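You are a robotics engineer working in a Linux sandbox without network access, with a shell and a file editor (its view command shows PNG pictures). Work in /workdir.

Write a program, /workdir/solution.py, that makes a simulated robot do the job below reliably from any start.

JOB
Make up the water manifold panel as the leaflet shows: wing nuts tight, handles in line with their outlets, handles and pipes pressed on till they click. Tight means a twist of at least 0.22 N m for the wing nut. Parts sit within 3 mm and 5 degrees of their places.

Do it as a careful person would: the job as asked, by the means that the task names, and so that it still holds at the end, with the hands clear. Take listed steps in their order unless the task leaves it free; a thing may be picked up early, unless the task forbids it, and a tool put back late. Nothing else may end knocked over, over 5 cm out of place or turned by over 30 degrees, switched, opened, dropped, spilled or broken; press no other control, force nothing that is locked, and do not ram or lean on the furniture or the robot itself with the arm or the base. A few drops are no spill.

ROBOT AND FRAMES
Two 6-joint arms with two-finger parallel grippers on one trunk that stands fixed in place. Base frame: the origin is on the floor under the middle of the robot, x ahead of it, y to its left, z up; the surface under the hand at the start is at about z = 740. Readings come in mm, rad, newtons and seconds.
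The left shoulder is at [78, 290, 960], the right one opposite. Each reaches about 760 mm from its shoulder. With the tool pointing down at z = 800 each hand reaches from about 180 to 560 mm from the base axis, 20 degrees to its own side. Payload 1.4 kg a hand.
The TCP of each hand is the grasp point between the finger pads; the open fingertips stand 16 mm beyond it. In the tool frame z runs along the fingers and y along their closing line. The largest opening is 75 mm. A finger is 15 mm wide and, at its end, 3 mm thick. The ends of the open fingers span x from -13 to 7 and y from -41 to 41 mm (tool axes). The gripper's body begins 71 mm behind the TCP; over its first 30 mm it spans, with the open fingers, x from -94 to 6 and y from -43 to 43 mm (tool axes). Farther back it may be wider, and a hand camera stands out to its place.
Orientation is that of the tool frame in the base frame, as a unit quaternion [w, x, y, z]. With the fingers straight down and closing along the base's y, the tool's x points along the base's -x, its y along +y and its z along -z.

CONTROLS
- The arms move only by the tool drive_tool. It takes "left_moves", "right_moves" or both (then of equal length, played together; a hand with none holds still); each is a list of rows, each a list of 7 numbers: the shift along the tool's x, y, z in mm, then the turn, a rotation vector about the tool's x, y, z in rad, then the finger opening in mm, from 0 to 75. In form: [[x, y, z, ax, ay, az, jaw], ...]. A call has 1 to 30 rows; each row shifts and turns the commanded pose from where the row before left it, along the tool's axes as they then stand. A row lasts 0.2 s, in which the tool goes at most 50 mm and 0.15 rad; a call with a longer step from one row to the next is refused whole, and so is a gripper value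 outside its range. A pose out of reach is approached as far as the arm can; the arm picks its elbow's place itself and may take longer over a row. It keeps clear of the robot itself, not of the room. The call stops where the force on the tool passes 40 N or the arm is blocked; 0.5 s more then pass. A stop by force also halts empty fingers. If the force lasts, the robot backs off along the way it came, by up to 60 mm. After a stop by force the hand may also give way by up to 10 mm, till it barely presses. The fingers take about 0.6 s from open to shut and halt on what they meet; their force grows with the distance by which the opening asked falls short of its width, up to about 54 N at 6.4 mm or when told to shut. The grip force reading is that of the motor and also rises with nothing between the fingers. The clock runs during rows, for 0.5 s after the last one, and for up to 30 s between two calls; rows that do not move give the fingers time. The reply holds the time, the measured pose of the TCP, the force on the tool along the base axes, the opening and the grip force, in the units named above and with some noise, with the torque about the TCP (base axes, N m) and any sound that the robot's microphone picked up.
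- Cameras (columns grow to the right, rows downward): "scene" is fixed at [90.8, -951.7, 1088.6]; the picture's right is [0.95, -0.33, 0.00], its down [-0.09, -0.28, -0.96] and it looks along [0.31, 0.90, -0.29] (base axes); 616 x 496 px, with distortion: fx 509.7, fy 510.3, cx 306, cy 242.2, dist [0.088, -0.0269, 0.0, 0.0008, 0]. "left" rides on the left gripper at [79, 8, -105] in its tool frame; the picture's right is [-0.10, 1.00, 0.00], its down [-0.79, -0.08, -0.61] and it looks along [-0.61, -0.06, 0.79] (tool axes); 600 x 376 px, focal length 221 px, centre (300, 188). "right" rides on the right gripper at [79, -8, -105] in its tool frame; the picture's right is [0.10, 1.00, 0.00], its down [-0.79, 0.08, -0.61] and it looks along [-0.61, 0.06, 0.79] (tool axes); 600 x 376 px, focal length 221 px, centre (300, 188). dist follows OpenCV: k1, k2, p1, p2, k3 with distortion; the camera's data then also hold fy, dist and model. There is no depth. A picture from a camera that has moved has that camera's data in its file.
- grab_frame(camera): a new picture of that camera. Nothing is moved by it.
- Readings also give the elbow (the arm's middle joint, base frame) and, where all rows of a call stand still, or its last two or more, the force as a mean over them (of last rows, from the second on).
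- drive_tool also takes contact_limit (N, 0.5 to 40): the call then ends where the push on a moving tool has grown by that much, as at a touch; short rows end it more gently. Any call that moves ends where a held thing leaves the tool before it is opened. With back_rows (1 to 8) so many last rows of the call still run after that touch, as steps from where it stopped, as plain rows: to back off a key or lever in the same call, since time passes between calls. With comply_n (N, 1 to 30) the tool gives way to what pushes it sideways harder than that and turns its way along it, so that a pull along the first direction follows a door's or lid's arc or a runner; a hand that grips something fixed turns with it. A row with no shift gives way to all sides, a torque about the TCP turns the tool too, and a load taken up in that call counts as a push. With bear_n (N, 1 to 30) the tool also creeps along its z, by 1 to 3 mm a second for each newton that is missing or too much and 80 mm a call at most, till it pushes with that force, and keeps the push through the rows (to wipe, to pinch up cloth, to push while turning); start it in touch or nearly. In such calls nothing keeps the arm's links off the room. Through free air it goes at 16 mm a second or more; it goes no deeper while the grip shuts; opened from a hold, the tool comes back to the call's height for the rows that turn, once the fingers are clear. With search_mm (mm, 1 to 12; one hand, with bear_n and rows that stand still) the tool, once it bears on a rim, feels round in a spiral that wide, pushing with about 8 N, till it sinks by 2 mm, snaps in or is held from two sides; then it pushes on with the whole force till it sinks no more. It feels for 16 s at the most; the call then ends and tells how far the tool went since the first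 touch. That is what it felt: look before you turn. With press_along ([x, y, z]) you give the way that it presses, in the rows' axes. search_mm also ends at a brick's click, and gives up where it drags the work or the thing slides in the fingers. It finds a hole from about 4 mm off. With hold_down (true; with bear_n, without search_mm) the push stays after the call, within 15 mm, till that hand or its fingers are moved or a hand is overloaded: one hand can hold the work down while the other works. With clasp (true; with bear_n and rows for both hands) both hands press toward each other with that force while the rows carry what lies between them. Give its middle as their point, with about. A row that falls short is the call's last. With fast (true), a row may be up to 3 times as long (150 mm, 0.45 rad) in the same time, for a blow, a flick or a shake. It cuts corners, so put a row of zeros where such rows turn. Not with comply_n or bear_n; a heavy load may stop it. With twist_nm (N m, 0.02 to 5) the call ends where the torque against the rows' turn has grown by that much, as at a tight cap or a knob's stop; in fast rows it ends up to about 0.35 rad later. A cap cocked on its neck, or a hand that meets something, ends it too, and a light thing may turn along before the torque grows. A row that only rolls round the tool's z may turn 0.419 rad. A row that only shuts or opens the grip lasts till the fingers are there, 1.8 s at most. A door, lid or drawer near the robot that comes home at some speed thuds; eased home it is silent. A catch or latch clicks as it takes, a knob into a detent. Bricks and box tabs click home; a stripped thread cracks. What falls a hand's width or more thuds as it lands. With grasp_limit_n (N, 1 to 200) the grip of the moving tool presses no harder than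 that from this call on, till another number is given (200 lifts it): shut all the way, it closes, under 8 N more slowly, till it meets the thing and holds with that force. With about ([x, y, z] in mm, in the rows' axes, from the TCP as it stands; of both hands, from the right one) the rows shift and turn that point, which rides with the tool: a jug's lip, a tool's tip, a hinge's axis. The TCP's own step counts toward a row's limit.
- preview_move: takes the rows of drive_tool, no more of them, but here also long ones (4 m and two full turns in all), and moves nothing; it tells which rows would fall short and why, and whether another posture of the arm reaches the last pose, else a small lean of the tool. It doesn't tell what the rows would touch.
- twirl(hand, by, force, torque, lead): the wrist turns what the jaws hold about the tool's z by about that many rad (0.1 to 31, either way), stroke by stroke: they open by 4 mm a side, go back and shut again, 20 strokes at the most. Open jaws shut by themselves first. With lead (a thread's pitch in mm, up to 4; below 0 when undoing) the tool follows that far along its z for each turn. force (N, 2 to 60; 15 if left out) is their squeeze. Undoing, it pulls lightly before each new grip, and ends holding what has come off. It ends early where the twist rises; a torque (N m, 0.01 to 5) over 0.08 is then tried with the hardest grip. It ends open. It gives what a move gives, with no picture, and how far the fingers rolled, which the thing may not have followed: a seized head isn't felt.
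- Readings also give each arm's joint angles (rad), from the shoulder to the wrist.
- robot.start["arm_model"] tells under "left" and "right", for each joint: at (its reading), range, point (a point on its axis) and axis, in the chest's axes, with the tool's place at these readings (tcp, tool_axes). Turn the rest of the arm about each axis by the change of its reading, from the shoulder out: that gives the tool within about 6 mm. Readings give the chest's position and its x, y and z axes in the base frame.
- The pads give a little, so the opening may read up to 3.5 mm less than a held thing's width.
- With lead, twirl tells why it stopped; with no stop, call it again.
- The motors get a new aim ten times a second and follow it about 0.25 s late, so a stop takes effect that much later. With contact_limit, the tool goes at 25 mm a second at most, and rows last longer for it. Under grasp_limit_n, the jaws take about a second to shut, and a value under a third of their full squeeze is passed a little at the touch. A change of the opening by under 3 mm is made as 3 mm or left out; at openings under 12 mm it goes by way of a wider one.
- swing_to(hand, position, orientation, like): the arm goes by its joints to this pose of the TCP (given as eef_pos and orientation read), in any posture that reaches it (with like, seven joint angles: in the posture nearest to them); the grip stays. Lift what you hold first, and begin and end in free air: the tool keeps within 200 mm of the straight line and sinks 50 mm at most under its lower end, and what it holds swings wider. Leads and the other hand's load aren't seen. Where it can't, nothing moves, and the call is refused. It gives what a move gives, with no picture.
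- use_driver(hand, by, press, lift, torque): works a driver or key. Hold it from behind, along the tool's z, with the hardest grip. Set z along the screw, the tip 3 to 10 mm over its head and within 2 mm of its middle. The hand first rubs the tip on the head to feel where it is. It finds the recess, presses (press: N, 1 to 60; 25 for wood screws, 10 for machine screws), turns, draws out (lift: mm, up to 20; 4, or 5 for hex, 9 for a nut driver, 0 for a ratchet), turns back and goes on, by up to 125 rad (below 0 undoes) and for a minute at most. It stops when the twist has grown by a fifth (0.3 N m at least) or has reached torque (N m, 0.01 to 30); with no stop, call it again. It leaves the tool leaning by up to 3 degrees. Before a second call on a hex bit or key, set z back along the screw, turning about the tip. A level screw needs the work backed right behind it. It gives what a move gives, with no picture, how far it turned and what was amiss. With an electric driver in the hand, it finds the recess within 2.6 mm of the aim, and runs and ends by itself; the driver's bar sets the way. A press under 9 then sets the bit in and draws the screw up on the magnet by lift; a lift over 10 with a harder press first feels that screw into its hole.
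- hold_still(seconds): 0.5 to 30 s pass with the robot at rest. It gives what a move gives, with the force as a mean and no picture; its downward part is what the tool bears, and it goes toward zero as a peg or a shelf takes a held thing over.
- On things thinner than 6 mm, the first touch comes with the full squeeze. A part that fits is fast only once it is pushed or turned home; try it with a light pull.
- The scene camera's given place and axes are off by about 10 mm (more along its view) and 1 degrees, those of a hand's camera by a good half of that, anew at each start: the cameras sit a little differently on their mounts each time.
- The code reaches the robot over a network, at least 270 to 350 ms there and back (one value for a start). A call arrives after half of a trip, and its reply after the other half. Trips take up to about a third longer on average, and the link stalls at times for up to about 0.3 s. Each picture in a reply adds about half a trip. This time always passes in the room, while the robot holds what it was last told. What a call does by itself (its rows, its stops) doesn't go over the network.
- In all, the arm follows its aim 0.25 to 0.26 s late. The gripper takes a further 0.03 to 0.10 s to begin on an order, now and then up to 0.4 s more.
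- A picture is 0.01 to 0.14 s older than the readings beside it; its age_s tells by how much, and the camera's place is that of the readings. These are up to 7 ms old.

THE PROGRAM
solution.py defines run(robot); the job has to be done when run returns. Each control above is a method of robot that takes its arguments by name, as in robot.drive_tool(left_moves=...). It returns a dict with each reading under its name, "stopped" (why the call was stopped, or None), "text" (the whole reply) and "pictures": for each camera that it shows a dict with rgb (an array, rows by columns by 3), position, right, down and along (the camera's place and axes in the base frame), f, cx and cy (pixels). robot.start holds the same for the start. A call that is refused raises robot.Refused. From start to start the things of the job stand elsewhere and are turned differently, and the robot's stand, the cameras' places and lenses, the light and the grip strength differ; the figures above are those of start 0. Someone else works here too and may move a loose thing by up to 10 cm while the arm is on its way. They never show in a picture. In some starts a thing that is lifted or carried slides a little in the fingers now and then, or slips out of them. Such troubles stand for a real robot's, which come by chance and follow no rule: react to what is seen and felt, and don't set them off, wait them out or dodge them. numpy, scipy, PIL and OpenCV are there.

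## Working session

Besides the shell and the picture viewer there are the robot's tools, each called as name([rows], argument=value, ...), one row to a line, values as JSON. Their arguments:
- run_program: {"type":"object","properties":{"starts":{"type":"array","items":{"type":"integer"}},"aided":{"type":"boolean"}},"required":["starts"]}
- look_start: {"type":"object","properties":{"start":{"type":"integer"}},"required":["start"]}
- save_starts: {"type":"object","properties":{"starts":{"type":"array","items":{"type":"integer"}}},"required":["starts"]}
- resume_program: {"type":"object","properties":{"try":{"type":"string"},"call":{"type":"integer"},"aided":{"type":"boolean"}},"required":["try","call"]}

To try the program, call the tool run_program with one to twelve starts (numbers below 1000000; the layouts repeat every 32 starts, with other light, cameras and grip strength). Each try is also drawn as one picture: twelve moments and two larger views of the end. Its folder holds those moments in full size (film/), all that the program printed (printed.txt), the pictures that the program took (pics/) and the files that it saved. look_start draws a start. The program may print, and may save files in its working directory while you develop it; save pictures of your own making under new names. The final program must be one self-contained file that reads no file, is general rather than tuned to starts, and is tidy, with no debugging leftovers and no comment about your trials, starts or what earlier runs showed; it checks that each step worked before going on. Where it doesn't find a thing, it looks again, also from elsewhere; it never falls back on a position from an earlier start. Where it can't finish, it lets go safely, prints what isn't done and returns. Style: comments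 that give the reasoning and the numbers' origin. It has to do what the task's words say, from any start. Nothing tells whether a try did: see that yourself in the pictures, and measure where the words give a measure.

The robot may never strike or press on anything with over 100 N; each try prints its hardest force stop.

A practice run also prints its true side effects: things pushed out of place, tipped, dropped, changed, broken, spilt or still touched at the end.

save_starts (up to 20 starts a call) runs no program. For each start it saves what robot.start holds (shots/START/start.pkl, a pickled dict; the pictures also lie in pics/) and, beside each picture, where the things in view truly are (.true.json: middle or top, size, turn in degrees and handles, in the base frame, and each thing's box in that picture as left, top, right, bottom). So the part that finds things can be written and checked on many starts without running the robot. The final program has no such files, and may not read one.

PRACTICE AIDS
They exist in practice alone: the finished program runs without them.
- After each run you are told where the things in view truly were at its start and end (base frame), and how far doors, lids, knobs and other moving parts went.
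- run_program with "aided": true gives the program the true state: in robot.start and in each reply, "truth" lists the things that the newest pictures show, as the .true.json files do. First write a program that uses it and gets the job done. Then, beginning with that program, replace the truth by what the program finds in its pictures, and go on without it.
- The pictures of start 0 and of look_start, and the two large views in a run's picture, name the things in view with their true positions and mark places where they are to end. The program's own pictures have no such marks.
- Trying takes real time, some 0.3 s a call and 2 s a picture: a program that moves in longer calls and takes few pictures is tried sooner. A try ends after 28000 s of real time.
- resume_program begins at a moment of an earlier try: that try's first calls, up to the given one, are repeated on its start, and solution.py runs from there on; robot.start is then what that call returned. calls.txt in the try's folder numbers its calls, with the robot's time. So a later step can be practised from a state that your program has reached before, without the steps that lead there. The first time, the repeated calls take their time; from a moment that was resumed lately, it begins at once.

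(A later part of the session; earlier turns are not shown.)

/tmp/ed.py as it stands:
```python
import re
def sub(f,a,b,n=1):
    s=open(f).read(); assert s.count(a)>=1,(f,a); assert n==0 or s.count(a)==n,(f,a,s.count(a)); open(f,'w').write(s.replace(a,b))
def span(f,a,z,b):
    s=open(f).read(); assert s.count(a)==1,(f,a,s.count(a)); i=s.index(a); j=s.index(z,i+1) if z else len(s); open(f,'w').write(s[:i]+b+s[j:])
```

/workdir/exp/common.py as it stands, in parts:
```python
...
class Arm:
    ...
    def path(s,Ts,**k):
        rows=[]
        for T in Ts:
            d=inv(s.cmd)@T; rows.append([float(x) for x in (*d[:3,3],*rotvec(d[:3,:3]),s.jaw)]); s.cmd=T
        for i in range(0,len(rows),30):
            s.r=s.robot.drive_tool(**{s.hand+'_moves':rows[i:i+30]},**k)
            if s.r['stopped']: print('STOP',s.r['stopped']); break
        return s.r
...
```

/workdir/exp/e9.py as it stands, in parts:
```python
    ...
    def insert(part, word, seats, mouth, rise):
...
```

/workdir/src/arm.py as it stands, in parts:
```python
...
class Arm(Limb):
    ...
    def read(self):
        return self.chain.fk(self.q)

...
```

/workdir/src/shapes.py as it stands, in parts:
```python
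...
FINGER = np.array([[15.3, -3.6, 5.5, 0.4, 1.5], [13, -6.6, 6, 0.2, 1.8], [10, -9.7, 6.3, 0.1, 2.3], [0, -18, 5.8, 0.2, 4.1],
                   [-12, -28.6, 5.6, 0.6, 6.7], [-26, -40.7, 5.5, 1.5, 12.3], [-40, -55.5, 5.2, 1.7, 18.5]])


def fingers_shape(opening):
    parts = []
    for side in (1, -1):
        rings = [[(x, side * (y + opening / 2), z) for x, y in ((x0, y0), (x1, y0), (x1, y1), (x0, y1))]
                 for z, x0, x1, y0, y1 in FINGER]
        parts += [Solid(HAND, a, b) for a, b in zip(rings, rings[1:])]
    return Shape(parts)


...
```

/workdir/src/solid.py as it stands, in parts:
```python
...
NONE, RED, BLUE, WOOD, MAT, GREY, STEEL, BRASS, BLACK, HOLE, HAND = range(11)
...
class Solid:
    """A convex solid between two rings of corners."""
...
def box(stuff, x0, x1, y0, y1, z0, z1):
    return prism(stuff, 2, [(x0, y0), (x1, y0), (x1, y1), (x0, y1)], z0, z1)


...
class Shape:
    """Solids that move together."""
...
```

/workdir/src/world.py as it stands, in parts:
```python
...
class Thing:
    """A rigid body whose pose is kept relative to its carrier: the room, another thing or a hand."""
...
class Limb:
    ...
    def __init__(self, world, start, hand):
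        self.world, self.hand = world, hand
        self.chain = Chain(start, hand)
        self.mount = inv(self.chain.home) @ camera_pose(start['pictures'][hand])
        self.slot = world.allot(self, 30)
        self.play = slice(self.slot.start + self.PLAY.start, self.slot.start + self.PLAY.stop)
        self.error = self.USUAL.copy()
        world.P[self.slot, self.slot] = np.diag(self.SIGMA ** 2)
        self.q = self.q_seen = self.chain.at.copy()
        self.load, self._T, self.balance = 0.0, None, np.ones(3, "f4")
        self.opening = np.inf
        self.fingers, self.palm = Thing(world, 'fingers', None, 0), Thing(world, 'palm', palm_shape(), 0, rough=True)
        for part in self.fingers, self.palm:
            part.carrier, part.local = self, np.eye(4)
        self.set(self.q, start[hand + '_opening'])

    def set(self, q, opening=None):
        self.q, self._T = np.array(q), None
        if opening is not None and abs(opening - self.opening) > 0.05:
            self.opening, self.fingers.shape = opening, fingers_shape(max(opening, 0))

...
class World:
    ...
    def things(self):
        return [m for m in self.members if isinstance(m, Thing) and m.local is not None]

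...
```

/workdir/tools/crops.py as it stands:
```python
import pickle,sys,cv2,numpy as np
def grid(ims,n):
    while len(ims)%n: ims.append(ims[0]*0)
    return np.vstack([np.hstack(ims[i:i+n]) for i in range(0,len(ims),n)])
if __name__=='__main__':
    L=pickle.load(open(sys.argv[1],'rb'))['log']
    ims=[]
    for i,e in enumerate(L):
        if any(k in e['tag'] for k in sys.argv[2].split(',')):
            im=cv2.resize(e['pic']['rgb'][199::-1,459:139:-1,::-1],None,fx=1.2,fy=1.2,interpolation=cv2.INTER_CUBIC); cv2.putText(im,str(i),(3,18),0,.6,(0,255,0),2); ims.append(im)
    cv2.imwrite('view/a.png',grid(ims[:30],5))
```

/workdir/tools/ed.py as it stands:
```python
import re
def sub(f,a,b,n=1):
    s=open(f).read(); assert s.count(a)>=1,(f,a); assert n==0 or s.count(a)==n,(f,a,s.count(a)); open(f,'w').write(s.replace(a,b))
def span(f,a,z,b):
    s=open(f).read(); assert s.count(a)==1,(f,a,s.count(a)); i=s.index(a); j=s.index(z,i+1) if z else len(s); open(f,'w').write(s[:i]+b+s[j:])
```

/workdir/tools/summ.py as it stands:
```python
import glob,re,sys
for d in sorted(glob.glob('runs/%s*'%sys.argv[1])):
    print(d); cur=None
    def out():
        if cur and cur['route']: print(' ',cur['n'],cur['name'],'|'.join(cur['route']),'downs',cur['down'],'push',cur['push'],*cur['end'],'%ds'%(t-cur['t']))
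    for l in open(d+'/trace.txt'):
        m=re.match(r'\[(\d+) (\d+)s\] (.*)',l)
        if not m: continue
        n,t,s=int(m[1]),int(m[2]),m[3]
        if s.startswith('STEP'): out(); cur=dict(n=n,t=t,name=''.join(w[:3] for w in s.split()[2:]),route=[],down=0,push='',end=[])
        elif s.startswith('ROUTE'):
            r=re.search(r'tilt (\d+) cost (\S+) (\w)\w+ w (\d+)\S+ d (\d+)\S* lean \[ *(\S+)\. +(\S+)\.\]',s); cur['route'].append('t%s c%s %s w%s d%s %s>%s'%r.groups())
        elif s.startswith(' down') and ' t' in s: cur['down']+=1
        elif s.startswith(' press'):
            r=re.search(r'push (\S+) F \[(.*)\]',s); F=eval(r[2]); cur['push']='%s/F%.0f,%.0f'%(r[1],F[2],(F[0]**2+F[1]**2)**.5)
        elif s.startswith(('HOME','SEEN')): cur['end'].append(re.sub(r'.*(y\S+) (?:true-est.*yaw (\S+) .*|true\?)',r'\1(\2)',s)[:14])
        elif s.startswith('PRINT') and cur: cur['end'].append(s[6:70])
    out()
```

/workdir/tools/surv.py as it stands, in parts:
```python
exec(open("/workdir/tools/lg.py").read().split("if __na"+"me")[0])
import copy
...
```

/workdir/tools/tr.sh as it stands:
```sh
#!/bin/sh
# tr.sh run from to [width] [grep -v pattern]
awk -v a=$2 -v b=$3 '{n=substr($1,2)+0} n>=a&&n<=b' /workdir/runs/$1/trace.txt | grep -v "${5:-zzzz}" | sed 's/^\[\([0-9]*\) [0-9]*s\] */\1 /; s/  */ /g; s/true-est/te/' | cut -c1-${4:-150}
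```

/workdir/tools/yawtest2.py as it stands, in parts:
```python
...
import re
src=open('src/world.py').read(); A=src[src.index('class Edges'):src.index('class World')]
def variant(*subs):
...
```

```bash
cd /workdir; cp -r src bak/ctx17; python3 - <<'E'
import sys; sys.path.insert(0,'/workdir/tools')
from ed import *
s=open('src/shapes.py').read()
i=s.index('def fingers_shape')
s=s[:i]+'''ROOT = np.array([[-39, -56, 7, 0.7, 20], [-64, -96, 7, 1.5, 35]])   # likewise, a little generous


def jaws(sections, opening):
    parts = []
    for side in (1, -1):
        rings = [[(x, side * (y + opening / 2), z) for x, y in ((x0, y0), (x1, y0), (x1, y1), (x0, y1))]
                 for z, x0, x1, y0, y1 in sections]
        parts += [Solid(HAND, a, b) for a, b in zip(rings, rings[1:])]
    return parts


def fingers_shape(opening):
    return Shape(jaws(FINGER, opening))


def palm_shape(opening):
    """The fingers' roots, the gripper's body and the wrist: they only hide things."""
    return Shape(jaws(ROOT, opening) + [box(HAND, -96, 8, -66, 66, -72, -64), box(HAND, -96, 8, -45, 45, -104, -72),
                                        box(HAND, -135, -10, -36, 36, -220, -104)])
'''
s=s.replace("[-40, -55.5, 5.2, 1.7, 18.5]])\n\n\nROOT","[-40, -55.5, 5.2, 1.7, 18.5]])\nROOT")
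open('src/shapes.py','w').write(s)
sub('src/world.py',"Thing(world, 'palm', palm_shape(), 0, rough=True)","Thing(world, 'palm', None, 0, rough=True)")
sub('src/world.py',"            self.opening, self.fingers.shape = opening, fingers_shape(max(opening, 0))","            self.opening = opening\n            self.fingers.shape, self.palm.shape = fingers_shape(max(opening, 0)), palm_shape(max(opening, 0))")
E
tail -25 src/shapes.py; sh tools/tr.sh 030_start4 180 330 170 | grep -v settle | head -90
```

```text
# A finger's sections: z, then its x from and to and its y from and to, y counted from the pad.
FINGER = np.array([[15.3, -3.6, 5.5, 0.4, 1.5], [13, -6.6, 6, 0.2, 1.8], [10, -9.7, 6.3, 0.1, 2.3], [0, -18, 5.8, 0.2, 4.1],
                   [-12, -28.6, 5.6, 0.6, 6.7], [-26, -40.7, 5.5, 1.5, 12.3], [-40, -55.5, 5.2, 1.7, 18.5]])
ROOT = np.array([[-39, -56, 7, 0.7, 20], [-64, -96, 7, 1.5, 35]])   # likewise, a little generous


def jaws(sections, opening):
    parts = []
    for side in (1, -1):
        rings = [[(x, side * (y + opening / 2), z) for x, y in ((x0, y0), (x1, y0), (x1, y1), (x0, y1))]
                 for z, x0, x1, y0, y1 in sections]
        parts += [Solid(HAND, a, b) for a, b in zip(rings, rings[1:])]
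    return parts


def fingers_shape(opening):
    return Shape(jaws(FINGER, opening))


def palm_shape(opening):
    """The fingers' roots, the gripper's body and the wrist: they only hide things."""
    return Shape(jaws(ROOT, opening) + [box(HAND, -96, 8, -66, 66, -72, -64), box(HAND, -96, 8, -45, 45, -104, -72),
                                        box(HAND, -135, -10, -36, 36, -220, -104)])
182 look 37 r pan 0.65 colman 0.64 [-0.5 0.1 1. ] t0.1 y0.0 te [ 1.2 -1.2 -0.5] yaw 0 tilt 1
186 look 38 r pan 0.73 colman 0.70 te [ 0.8 -1.4 -1.1] yaw 0 tilt 0
186 CHECK cold manifold [-0.1 0.3 0.3] t0.3 y0.0 te [ 0.8 -1.4 -1.1] yaw 0 tilt 0
186 MARK 02
186 STEP fit_manifold hot manifold
186 ROUTE hot manifold [ 531. -357. 780.] tilt 0 cost 2.3 right w 30.4 d 8 lean [14. 14.] goal 0 [ 519. -133. 797.] 1s
190 look 39 r pan 0.82 hotman 0.65 te [ 1.4 0.3 -0.9] yaw -90 tilt 0
193 look 40 r pan 0.78 hotman 0.64 te [ 1.5 0.2 -1. ] yaw -90 tilt 0
196 grip [-0.6 0.1 -0.3 -0.1 0.1 -0. ] 29.7
199 look 41 r pan 0.83 hotman 0.60 te [ 0.4 -0.4 -0.5] yaw -90 tilt 1
203 look 42 r pan 0.75 hotman 0.63 [ 0.2 -3.8 35.8] t0.8 y-0.8 te [ 0.1 -0.2 -1.2] yaw -1 tilt 1
206 look 43 r pan 0.71 hotman 0.62 [-2.4 -0.1 19.9] t0.4 y0.0 te [ 0.9 -0.3 -1.2] yaw 0 tilt 1
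210 look 44 r pan 0.66 hotman 0.62 [ 0.6 1.2 13.5] t0.2 y0.2 te [-0. -0.7 -1.3] yaw 0 tilt 0
211 down [ 1. -0.2 6.3] t0.3 y0.0 push 0 F [-5.5, -1.2, -3.5] 
212 down [0.9 0.1 2.7] t0.2 y0.0 push 0 F [-5.8, -1.7, -3.6] 
213 down [ 0.9 -0. 1. ] t0.2 y-0.1 push 0 F [-1.2, -1.2, 0.1] 
216 look 45 r pan 0.64 hotman 0.57 [0.8 0.8 1.1] t0.2 y-0.0 te [ 0.8 -0.1 -0.8] yaw 0 tilt 0
220 look 46 r pan 0.75 hotman 0.69 te [ 1. 0.1 -1.3] yaw 0 tilt 0
220 CHECK hot manifold [0.5 0.5 0.8] t0.5 y0.0 te [ 1. 0.1 -1.3] yaw 0 tilt 0
220 MARK 03
220 STEP fit_bar clamp bar
220 ROUTE clamp bar [ 430. -464. 760.] tilt 179 cost 2.4 right w 16 d 11.0 lean [1. 0.] goal 1 [ 490. -225. 812.] 1s
225 look 47 r clabar 0.93 te [ 1.6 -0.4 -0. ] yaw -90 tilt 0
228 look 48 r clabar 0.84 te [ 1.7 -0.2 -0. ] yaw -90 tilt 0
233 grip [-2.1 0.9 -1.5 0. 0.3 -0.1] 15.4
236 look 49 r clabar 0.81 te [ 1.4 0.6 -0.7] yaw -89 tilt 0
240 look 50 r pan 0.84 clabar 0.78 [ 1.9 -4.5 50.6] t0.3 y-0.6 te [-0.6 -0.6 -0.5] yaw -1 tilt 2
243 look 51 r pan 0.85 clabar 0.74 [-2.6 0.2 33.7] t1.0 y0.2 te [-0.2 -1.1 -0.6] yaw 0 tilt 3
249 look 52 r pan 0.84 clabar 0.78 [-0.3 0.7 30.2] t0.2 y0.2 te [-0.3 -0.7 -0.1] yaw -1 tilt 2
250 down [-1.7 -0.4 25.4] t0.1 y0.0 push 0 F [-5.1, -1.4, 3.2] 
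251 down [-1.6 -0.1 24.4] t0.2 y0.2 push 0 F [4.0, 1.4, 6.1] 
252 down [-1.7 -0. 24. ] t0.5 y0.2 push 3 F [4.3, 1.2, 5.8] 
253 down [-2.6 -0.2 21.7] t0.7 y0.0 push 6 F [-7.4, -0.9, 3.7] 
254 down [-2.8 -0.5 20. ] t0.7 y0.0 push 6 F [-4.3, 0.1, 5.9] 
255 down [-3. 0.8 18.7] t0.5 y0.2 push 6 F [-3.9, -1.3, 4.9] 
256 down [-3. -0.4 17. ] t0.6 y-0.1 push 6 F [-8.1, -0.9, 5.4] 
259 look 53 r pan 0.81 clabar 0.85 [-1.2 0.3 22.8] t8.1 y-0.3 te [-2.5 -0.3 2.3] yaw -1 tilt 8
260 down [ 3.2 -0.1 32.5] t0.6 y-0.2 push 0 F [-9.0, -1.0, -2.3] 
262 look 54 r pan 0.86 clabar 0.85 [ 4.3 -0.5 31.8] t0.9 y-0.5 te [-2.8 -0.6 3.3] yaw -1 tilt 2
267 down [-0.1 -0.5 22.5] t0.1 y0.1 push 0 F [0.5, 0.7, 1.2] 
268 down [-0.6 0.2 21.3] t0.2 y0.1 push 0 F [-7.2, -0.9, 4.5] 
269 down [-0.7 0. 21.5] t0.2 y-0.0 push 3 F [-8.4, -1.3, 3.6] 
270 down [-0.4 0.1 20.2] t0.1 y-0.0 push 6 F [6.9, 0.8, 9.2] 
271 down [-0.8 0.1 19.1] t0.2 y-0.0 push 6 F [-6.7, -1.6, 5.3] 
272 down [-0.8 -0.2 18.2] t0.2 y-0.0 push 6 F [-7.3, -1.7, 6.0] 
275 look 55 r pan 0.86 clabar 0.79 [-1.2 -0.1 19. ] t0.4 y-0.1 te [-2.4 -0.9 7.1] yaw 0 tilt 4
276 down [-0.8 0.8 11.1] t0.2 y0.1 push 0 F [-5.3, -2.0, 10.1] 
277 down [-0.6 -1.3 8.9] t0.3 y-0.2 push 0 F [-4.3, -0.4, 16.7] 
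282 look 56 r pan 0.83 clabar 0.67 te [-8.6 -0.5 21.7] yaw -1 tilt 37
282 CHECK clamp bar [0.1 0.7 0.4] t1.1 y0.1 te [-8.6 -0.5 21.7] yaw -1 tilt 37
282 MARK 04
282 STEP fit_bar clamp bar
282 ROUTE clamp bar [424. 198. 760.] tilt 0 cost 3.6 left w 16 d 11.0 lean [20. 20.] goal 0 [488. -41. 812.] 2s
288 look 57 l clabar 0.85 te [-1. -2.1 0.1] yaw -90 tilt 0
291 look 58 l clabar 0.86 te [-0.9 -2.2 0. ] yaw -90 tilt 0
293 grip [-0.8 0.1 -0.2 0.1 0.2 -0.3] 15.4
296 look 59 l clabar 0.76 te [-1.9 -1.8 -3.5] yaw -90 tilt 0
300 look 60 l pan 0.74 clabar 0.39 clabar 0.86 [-1.3 -2.3 46.3] t3.3 y-2.7 te [-4.5 -0.8 1.9] yaw -3 tilt 4
303 look 61 l pan 0.77 clabar 0.24 clabar 0.91 [-3.3 1.5 31.6] t1.0 y-0.4 te [-4.2 -0.3 1.5] yaw 0 tilt 2
309 look 62 l pan 0.75 clabar 0.25 clabar 0.79 [-3.7 1.2 27.2] t0.8 y-0.1 te [-3.8 -0.1 1.9] yaw 0 tilt 2
315 look 63 l pan 0.75 clabar 0.27 clabar 0.73 [-4. 1.7 26.9] t0.8 y-0.1 te [-4.5 -0.5 2.2] yaw 0 tilt 2
318 look 64 l pan 0.74 clabar 0.24 clabar 0.88 [-0.8 -0. 30.9] t0.3 y-0.2 te [-4.6 -0.8 2.2] yaw 0 tilt 1
319 down [-1.1 0.4 24.2] t0.2 y-0.1 push 0 F [-6.6, 6.7, -2.1] 
320 down [ 0.4 -0.3 22.5] t0.3 y0.1 push 0 F [-1.8, 2.7, 2.3] 
321 down [-0. 0.2 21.4] t0.4 y-0.0 push 3 F [4.1, -6.4, 6.4] 
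322 down [-0.4 -0.2 21. ] t0.4 y-0.0 push 3 F [-5.0, 5.7, 1.5] 
323 down [-1.1 -0.1 17.8] t0.2 y-0.1 push 6 F [5.6, -5.4, 7.1] 
326 look 65 l pan 0.80 clabar 0.20 clabar 0.89 [ 0.2 -0.3 24.3] t7.4 y-0.5 te [-3.9 -0.5 1.8] yaw 0 tilt 6
327 down [-1.2 -0.4 30.8] t0.1 y0.1 push 0 F [-7.1, 5.9, -3.1] 
329 look 66 l pan 0.76 clabar 0.30 clabar 0.88 [-1.7 -0.9 30.9] t0.3 y0.0 te [-4.7 -1. 2.2] yaw 0 tilt 1
```

```bash
cd /workdir; export OMP_NUM_THREADS=1; python3 tools/lg.py 030_start4 "[52,55,56,63]" "z=3,crop=(200,90,400,330),n=4"
```

```text
(no output)
```

View /workdir/view/a.png

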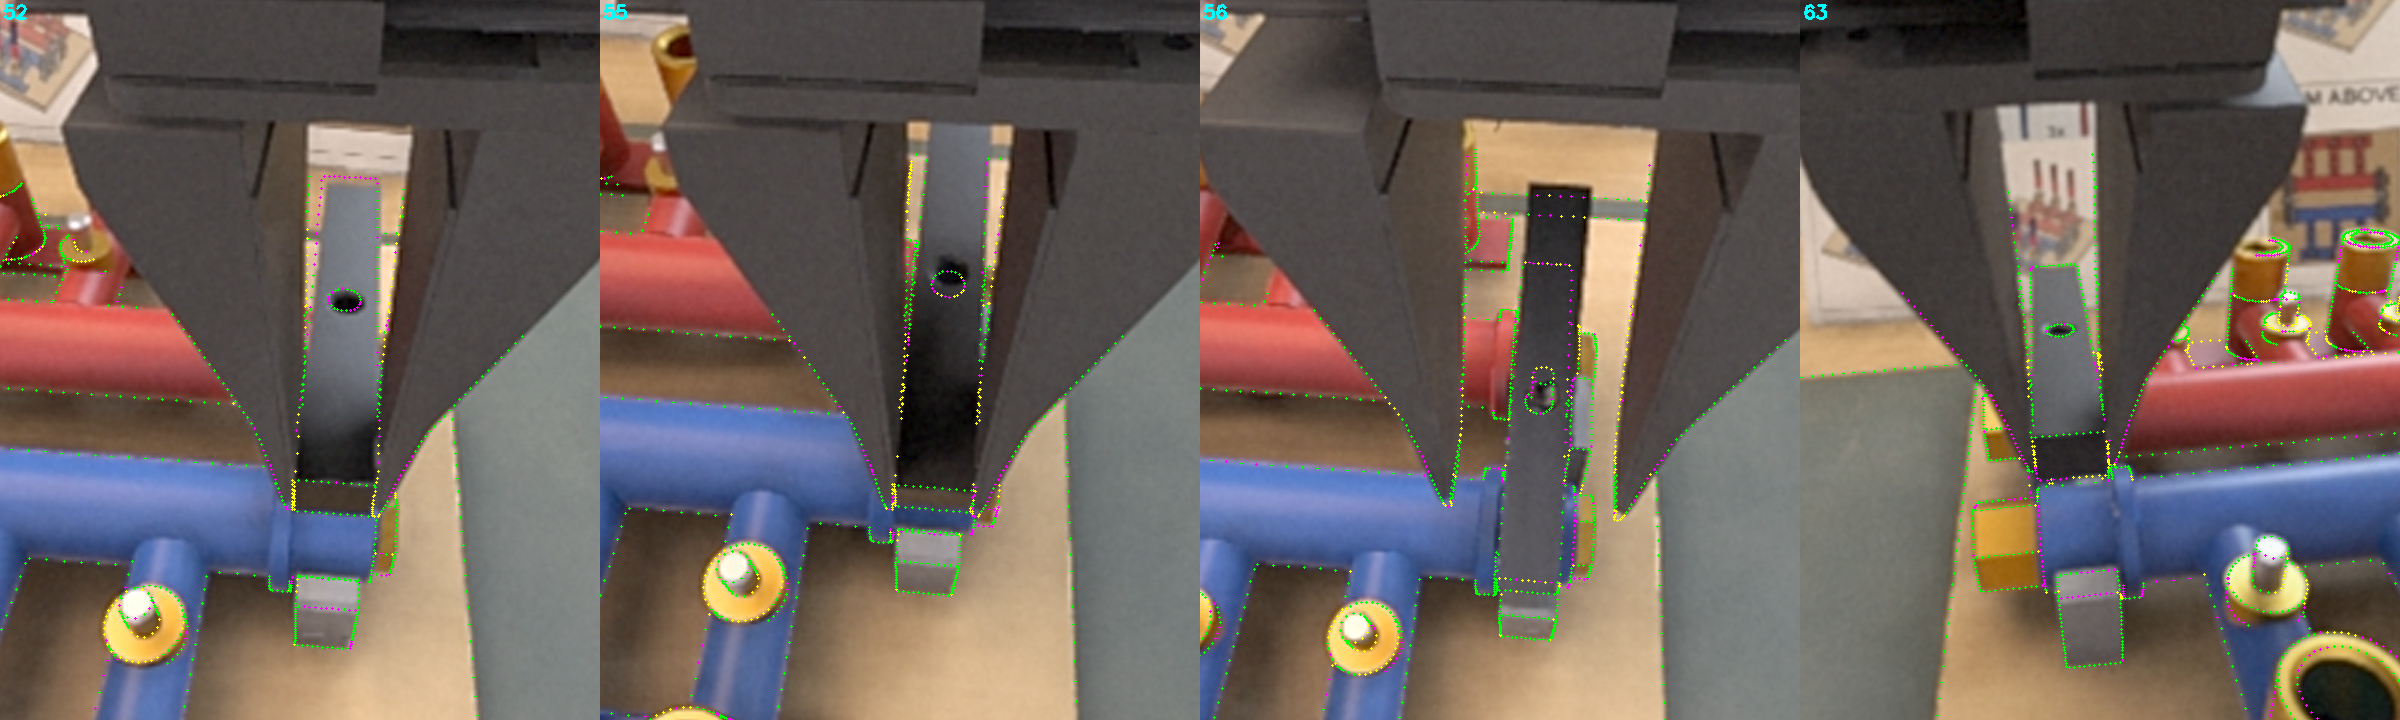

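```bash
cd /workdir; python3 tools/summ.py 030_start30 | cut -c1-260; sh tools/tr.sh 030_start30 1165 1330 150 "settle" | head -90
```

```text
runs/030_start30
  100 hotman t87 c12.5 r w4 d10 5>7|t0 c9.0 l w4 d10 3>0|t1 c2.3 r w30 d8 14>14 downs 2 push  255s
  186 colman t0 c4.8 r w30 d8 31>31 downs 13 push  218s
  243 clabar t180 c3.2 l w1 d11 20>20 downs 4 push  119s
  292 clabar t179 c2.2 r w1 d8 1>0 downs 4 push  Trouble: the clamp bar is not right on its seat 89s
  343 clabar t6 c2.4 r w1 d8 6>0 downs 4 push  66s
  378 winnut t0 c2.4 l w37 d8 20>20 downs 3 push  958s
  721 winnut t89 c9.7 r w37 d10 19>70 downs 0 push  Trouble: the wing nut slipped out of the fingers 22s
  737 winnut t91 c14.8 r w37 d8 35>70 downs 1 push  647s
  962 redhan t1 c2.5 r w1 d10 20>20 downs 2 push 14/F14,5 116s
  997 redhan t2 c10.3 r w1 d10 10>0|t1 c3.5 r w1 d10 31>30 downs 3 push 21/F24,6 168s
  1055 redhan t86 c11.8 r w4 d12 26>42|t1 c3.8 r w1 d10 30>30 downs 2 push 28/F27,5 167s
  1115 bluhan t2 c2.0 r w1 d10 21>20 downs 2 push 21/F22,2 110s
  1152 bluhan t2 c2.4 l w1 d10 21>20 downs 1 push 21/F21,3 151s
  1197 bluhan t180 c17.6 l w4 d10 30>45|t87 c8.6 l w4 d10 27>42|t0 c1.5 r w1 d10 0>0 downs 2 push 34/F34,3 Trouble: the blue handle is not where I thought 287s
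  1307 bluhan t20 c18.0 l w4 d12 20>26 downs 0 push  Trouble: the grip on the blue handle reads 19.0 mm 59s
1167 look 187 l pan 0.59 bluhan 0.40 bluhan 0.97 true?
1171 look 188 l pan 0.86 bluhan 0.44 bluhan 0.93 [-0.7 -0.5 36.8] t0.6 y-0.5 true?
1174 look 189 l pan 0.85 bluhan 0.41 bluhan 0.91 [-2.9 1.9 19.7] t0.4 y-0.1 true?
1178 look 190 l pan 0.87 bluhan 0.35 bluhan 0.90 [ 0.8 -1.3 18.6] t0.5 y0.1 true?
1182 look 191 l pan 0.85 bluhan 0.43 bluhan 0.83 [-0.8 0.9 15.2] t0.3 y0.0 true?
1183 down [-0.5 -0.8 6.5] t0.2 y-0.1 push 0 F [-2.9, 3.1, -2.4] 
1185 look 192 l pan 0.87 bluhan 0.34 bluhan 0.91 [ 0.5 -0.1 7.6] t0.2 y-0.0 true?
1186 press [-0.7 -0. 2.4] t0.1 y-0.2 push 0 F [-1.04, 1.84, 2.08] 
1187 press [-0.2 -0.2 1.3] t0.2 y-0.1 push 0 F [2.64, -3.19, 3.52] 
1188 press [-0.1 0.3 0.2] t0.2 y-0.1 push 7 F [0.04, -0.06, 8.91] 
1189 press [-0.4 0. 0. ] t0.1 y-0.2 push 7 F [-5.02, 6.13, 7.37] 
1190 press [-0.5 0.6 -0.9] t0.1 y-0.2 push 14 F [-3.79, 4.48, 13.19] 
1191 press [-0.9 0. -1. ] t0.1 y-0.3 push 14 F [-3.52, 4.81, 14.04] 
1192 9 {} [413.8, -64.3, 835.2] F [-2.13, 1.73, 20.69] M [-0.01, -0.1, 0.0] o 14.9 ['heard: snap']
1192 press [-0.7 1.5 -2.6] t0.5 y-0.1 push 21 F [-2.13, 1.73, 20.69] snap
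1197 look 193 l pan 0.86 bluhan 0.79 true?
1197 MARK 12
1197 STEP fit_handle blue handle
1201 look 194 l pan 0.83 bluhan 0.43 
1205 look 195 l pan 0.90 bluhan 0.39 
1205 search blue handle [381. 73. 762.] -> [382. 72. 763.] tilt 180 0.46
1205 ROUTE blue handle [382. 72. 763.] tilt 180 cost 17.6 left w 40 d 10 lean [30. 45.] goal None [406. 202. 768.] 3s
1209 look 196 l pan 0.71 bluhan 0.40 te [ 0.1 0.2 -0.7] yaw -3 tilt 87
1212 look 197 l pan 0.72 bluhan 0.50 winnut 0.30 te [-0. 0.4 -0.7] yaw -3 tilt 87
1214 grip [ 0.1 0.1 0.3 0.1 -0.2 -0.2] 38.9
1217 look 198 l pan 0.68 bluhan 0.48 te [-0.2 0.3 -0.8] yaw -2 tilt 87
1222 look 199 l pan 0.84 bluhan 0.54 te [-0.5 -2.5 1.2] yaw -4 tilt 14
1223 down [-1.5 1.1 -1.4 0.2 0.2 0.3] push 0 F [2.9, 0.3, -0.6] snap
1227 look 200 l pan 0.78 bluhan 0.74 te [-0.5 -0.6 0.1] yaw -4 tilt 0
1227 ROUTE blue handle [405. 194. 763.] tilt 87 cost 8.6 left w 40 d 10 lean [27. 42.] goal None [378. 90. 758.] 5s
1231 look 201 l pan 0.66 bluhan 0.50 te [-0.7 -2.7 -0.3] yaw -4 tilt 0
1234 look 202 l pan 0.93 bluhan 0.45 te [-0.7 -2.9 -0.4] yaw -4 tilt 0
1236 grip [ 0.3 -0.2 0.3 -0.2 -0.1 0.1] 38.9
1239 look 203 l pan 0.91 bluhan 0.59 te [-0.9 -0.9 4.1] yaw -4 tilt 0
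1243 look 204 l pan 0.68 bluhan 0.58 te [-3.8 -2.2 2.2] yaw -66 tilt 66
1244 down [-1.9 1. -1.4 0. 0.4 -0.2] push 0 F [0.8, -0.9, -1.5] snap
1248 look 205 l pan 0.74 redhan 0.35 bluhan 0.45 te [-0.7 -0.6 0.3] yaw -64 tilt 87
1248 ROUTE blue handle [374. 88. 762.] tilt 0 cost 1.5 right w 16 d 10 lean [0. 0.] goal 0 [427. -98. 811.] 1s
1254 look 206 r pan 0.81 bluhan 0.57 te [-0.4 -1.7 1.5] yaw -64 tilt 87
1257 look 207 r pan 0.91 bluhan 0.53 te [-0.8 -1.4 1.9] yaw -64 tilt 87
1260 grip [ 0.2 0.7 0.1 0.2 -0.4 0.2] 17.3
1263 look 208 r pan 0.90 bluhan 0.60 te [-0.3 -1. 2.9] yaw -59 tilt 86
1267 look 209 r pan 0.70 bluhan 0.57 [-2.5 1.2 36.8] t1.4 y-0.9 te [-0.6 -0.1 2.2] yaw -81 tilt 91
1270 look 210 r pan 0.81 bluhan 0.53 [-0.1 -1.2 21.1] t0.2 y-0.2 te [-0.4 -0.8 1.9] yaw -81 tilt 91
1273 look 211 r pan 0.80 bluhan 0.59 [-0. -0.2 15.9] t0.2 y-0.1 te [-0.4 -0.8 2.1] yaw -79 tilt 91
1274 down [-1.7 -0.4 8.3] t0.2 y0.0 push 0 F [-3.9, -1.7, -0.7] 
1275 down [-1.1 -0.4 7.7] t0.1 y0.0 push 0 F [-8.9, -2.9, 1.2] 
1277 look 212 r pan 0.81 bluhan 0.62 [-1.4 -0.4 8.2] t0.3 y-0.1 te [-0.1 -0.6 1.8] yaw -79 tilt 91
1278 press [-1.8 -0.2 7.3] t0.2 y-0.1 push 0 F [5.19, 1.5, 12.22] 
1279 press [-1.5 -1.5 8.4] t0.4 y-0.3 push 7 F [-1.53, -0.94, 11.28] 
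1280 press [-2.6 -0.5 8.7] t0.6 y-0.1 push 14 F [3.25, 1.19, 17.02] 
1281 press [-3.5 -0.7 8.9] t0.8 y-0.1 push 21 F [-3.16, -1.49, 22.21] 
1282 press [-5.6 -0.9 7.9] t1.4 y-0.1 push 28 F [-1.58, -0.89, 28.7] 
1283 press [-5.6 -0.7 7.7] t1.4 y0.0 push 28 F [-1.69, -1.15, 28.74] 
1284 press [-8.4 -1.5 4.8] t2.3 y-0.1 push 34 F [0.09, -0.32, 30.98] 
1285 press [-8.4 -1.8 4.4] t2.3 y-0.1 push 34 F [2.66, 0.89, 34.06] 
1290 look 213 r pan 0.81 bluhan 0.33 true?
1290 PRINT Trouble: the blue handle is not where I thought
1290 STEP fit_handle blue handle
1295 look 214 r pan 0.89 bluhan 0.09 
1299 look 215 r pan 0.87 bluhan 0.18 
1299 search blue handle [428. -99. 820.] -> [ 418. -109. 821.] tilt 15 0.36
1299 search blue handle [ 417. -124. 779.] -> [ 414. -125. 791.] tilt 95 0.51
1303 look 216 r pan 0.82 
1307 look 217 r pan 0.84 
1307 search blue handle [ 414. -125. 791.] -> [ 412. -127. 791.] tilt 77 0.53
1307 PRINT Trouble: I find no way to grip the blue handle and put it in place
1307 STEP fit_handle blue handle
1311 look 218 r pan 0.86 
1315 look 219 r pan 0.81 
1315 search blue handle [ 412. -127. 791.] -> [ 403. -121. 797.] tilt 20 0.48
1315 ROUTE blue handle [ 403. -121. 797.] tilt 20 cost 18.0 left w 40 d 12 lean [20. 26.] goal None [388. 104. 757.] 4s
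1322 look 220 l pan 0.84 redhan 0.42 redhan 0.35 bluhan 0.61 te [11.7 -4.3 -4.4] yaw -8 tilt 90
1325 look 221 l pan 0.86 redhan 0.38 bluhan 0.70 te [11.7 -3.2 -5.2] yaw -8 tilt 90
1328 grip [-0.2 -0.9 0. -0.3 -0.2 -0.1] 19.0
1328 PRINT Trouble: the grip on the blue handle reads 19.0 mm
1328 STEP fit_handle blue handle
```

```bash
cd /workdir; export OMP_NUM_THREADS=1; grep -n "search blue handle" runs/030_start30/trace.txt | head -12 | cut -c1-140; python3 tools/lg.py 030_start30 "[195,197,198,200,202,205,207,211]" "z=5,crop=(255,115,355,215),n=4"
```

```text
27:[100 170s]  search blue handle [360. 190. 761.] -> [358. 189. 764.] tilt 0 0.64
28:[100 171s]  search blue handle [378. 115. 761.] -> [375. 113. 764.] tilt 0 0.65
29:[100 172s]  search blue handle [317.  21. 747.] -> [316.  20. 749.] tilt 0 0.61
161:[300 798s]  search blue handle [379.  71. 762.] -> [379.  70. 762.] tilt 0 0.57
541:[1205 3293s]  search blue handle [381.  73. 762.] -> [382.  72. 763.] tilt 180 0.46
591:[1299 3581s]  search blue handle [428. -99. 820.] -> [ 418. -109.  821.] tilt 15 0.36
592:[1299 3583s]  search blue handle [ 417. -124.  779.] -> [ 414. -125.  791.] tilt 95 0.51
595:[1307 3598s]  search blue handle [ 414. -125.  791.] -> [ 412. -127.  791.] tilt 77 0.53
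600:[1315 3618s]  search blue handle [ 412. -127.  791.] -> [ 403. -121.  797.] tilt 20 0.48
612:[1342 3692s]  search blue handle [ 401. -122.  797.] -> [ 398. -122.  789.] tilt 37 0.50
619:[1351 3722s]  search blue handle [ 398. -122.  789.] -> [ 397. -124.  788.] tilt 27 0.56
627:[1363 3767s]  search blue handle [404. -89. 779.] -> [414. -97. 823.] tilt 18 0.09
```

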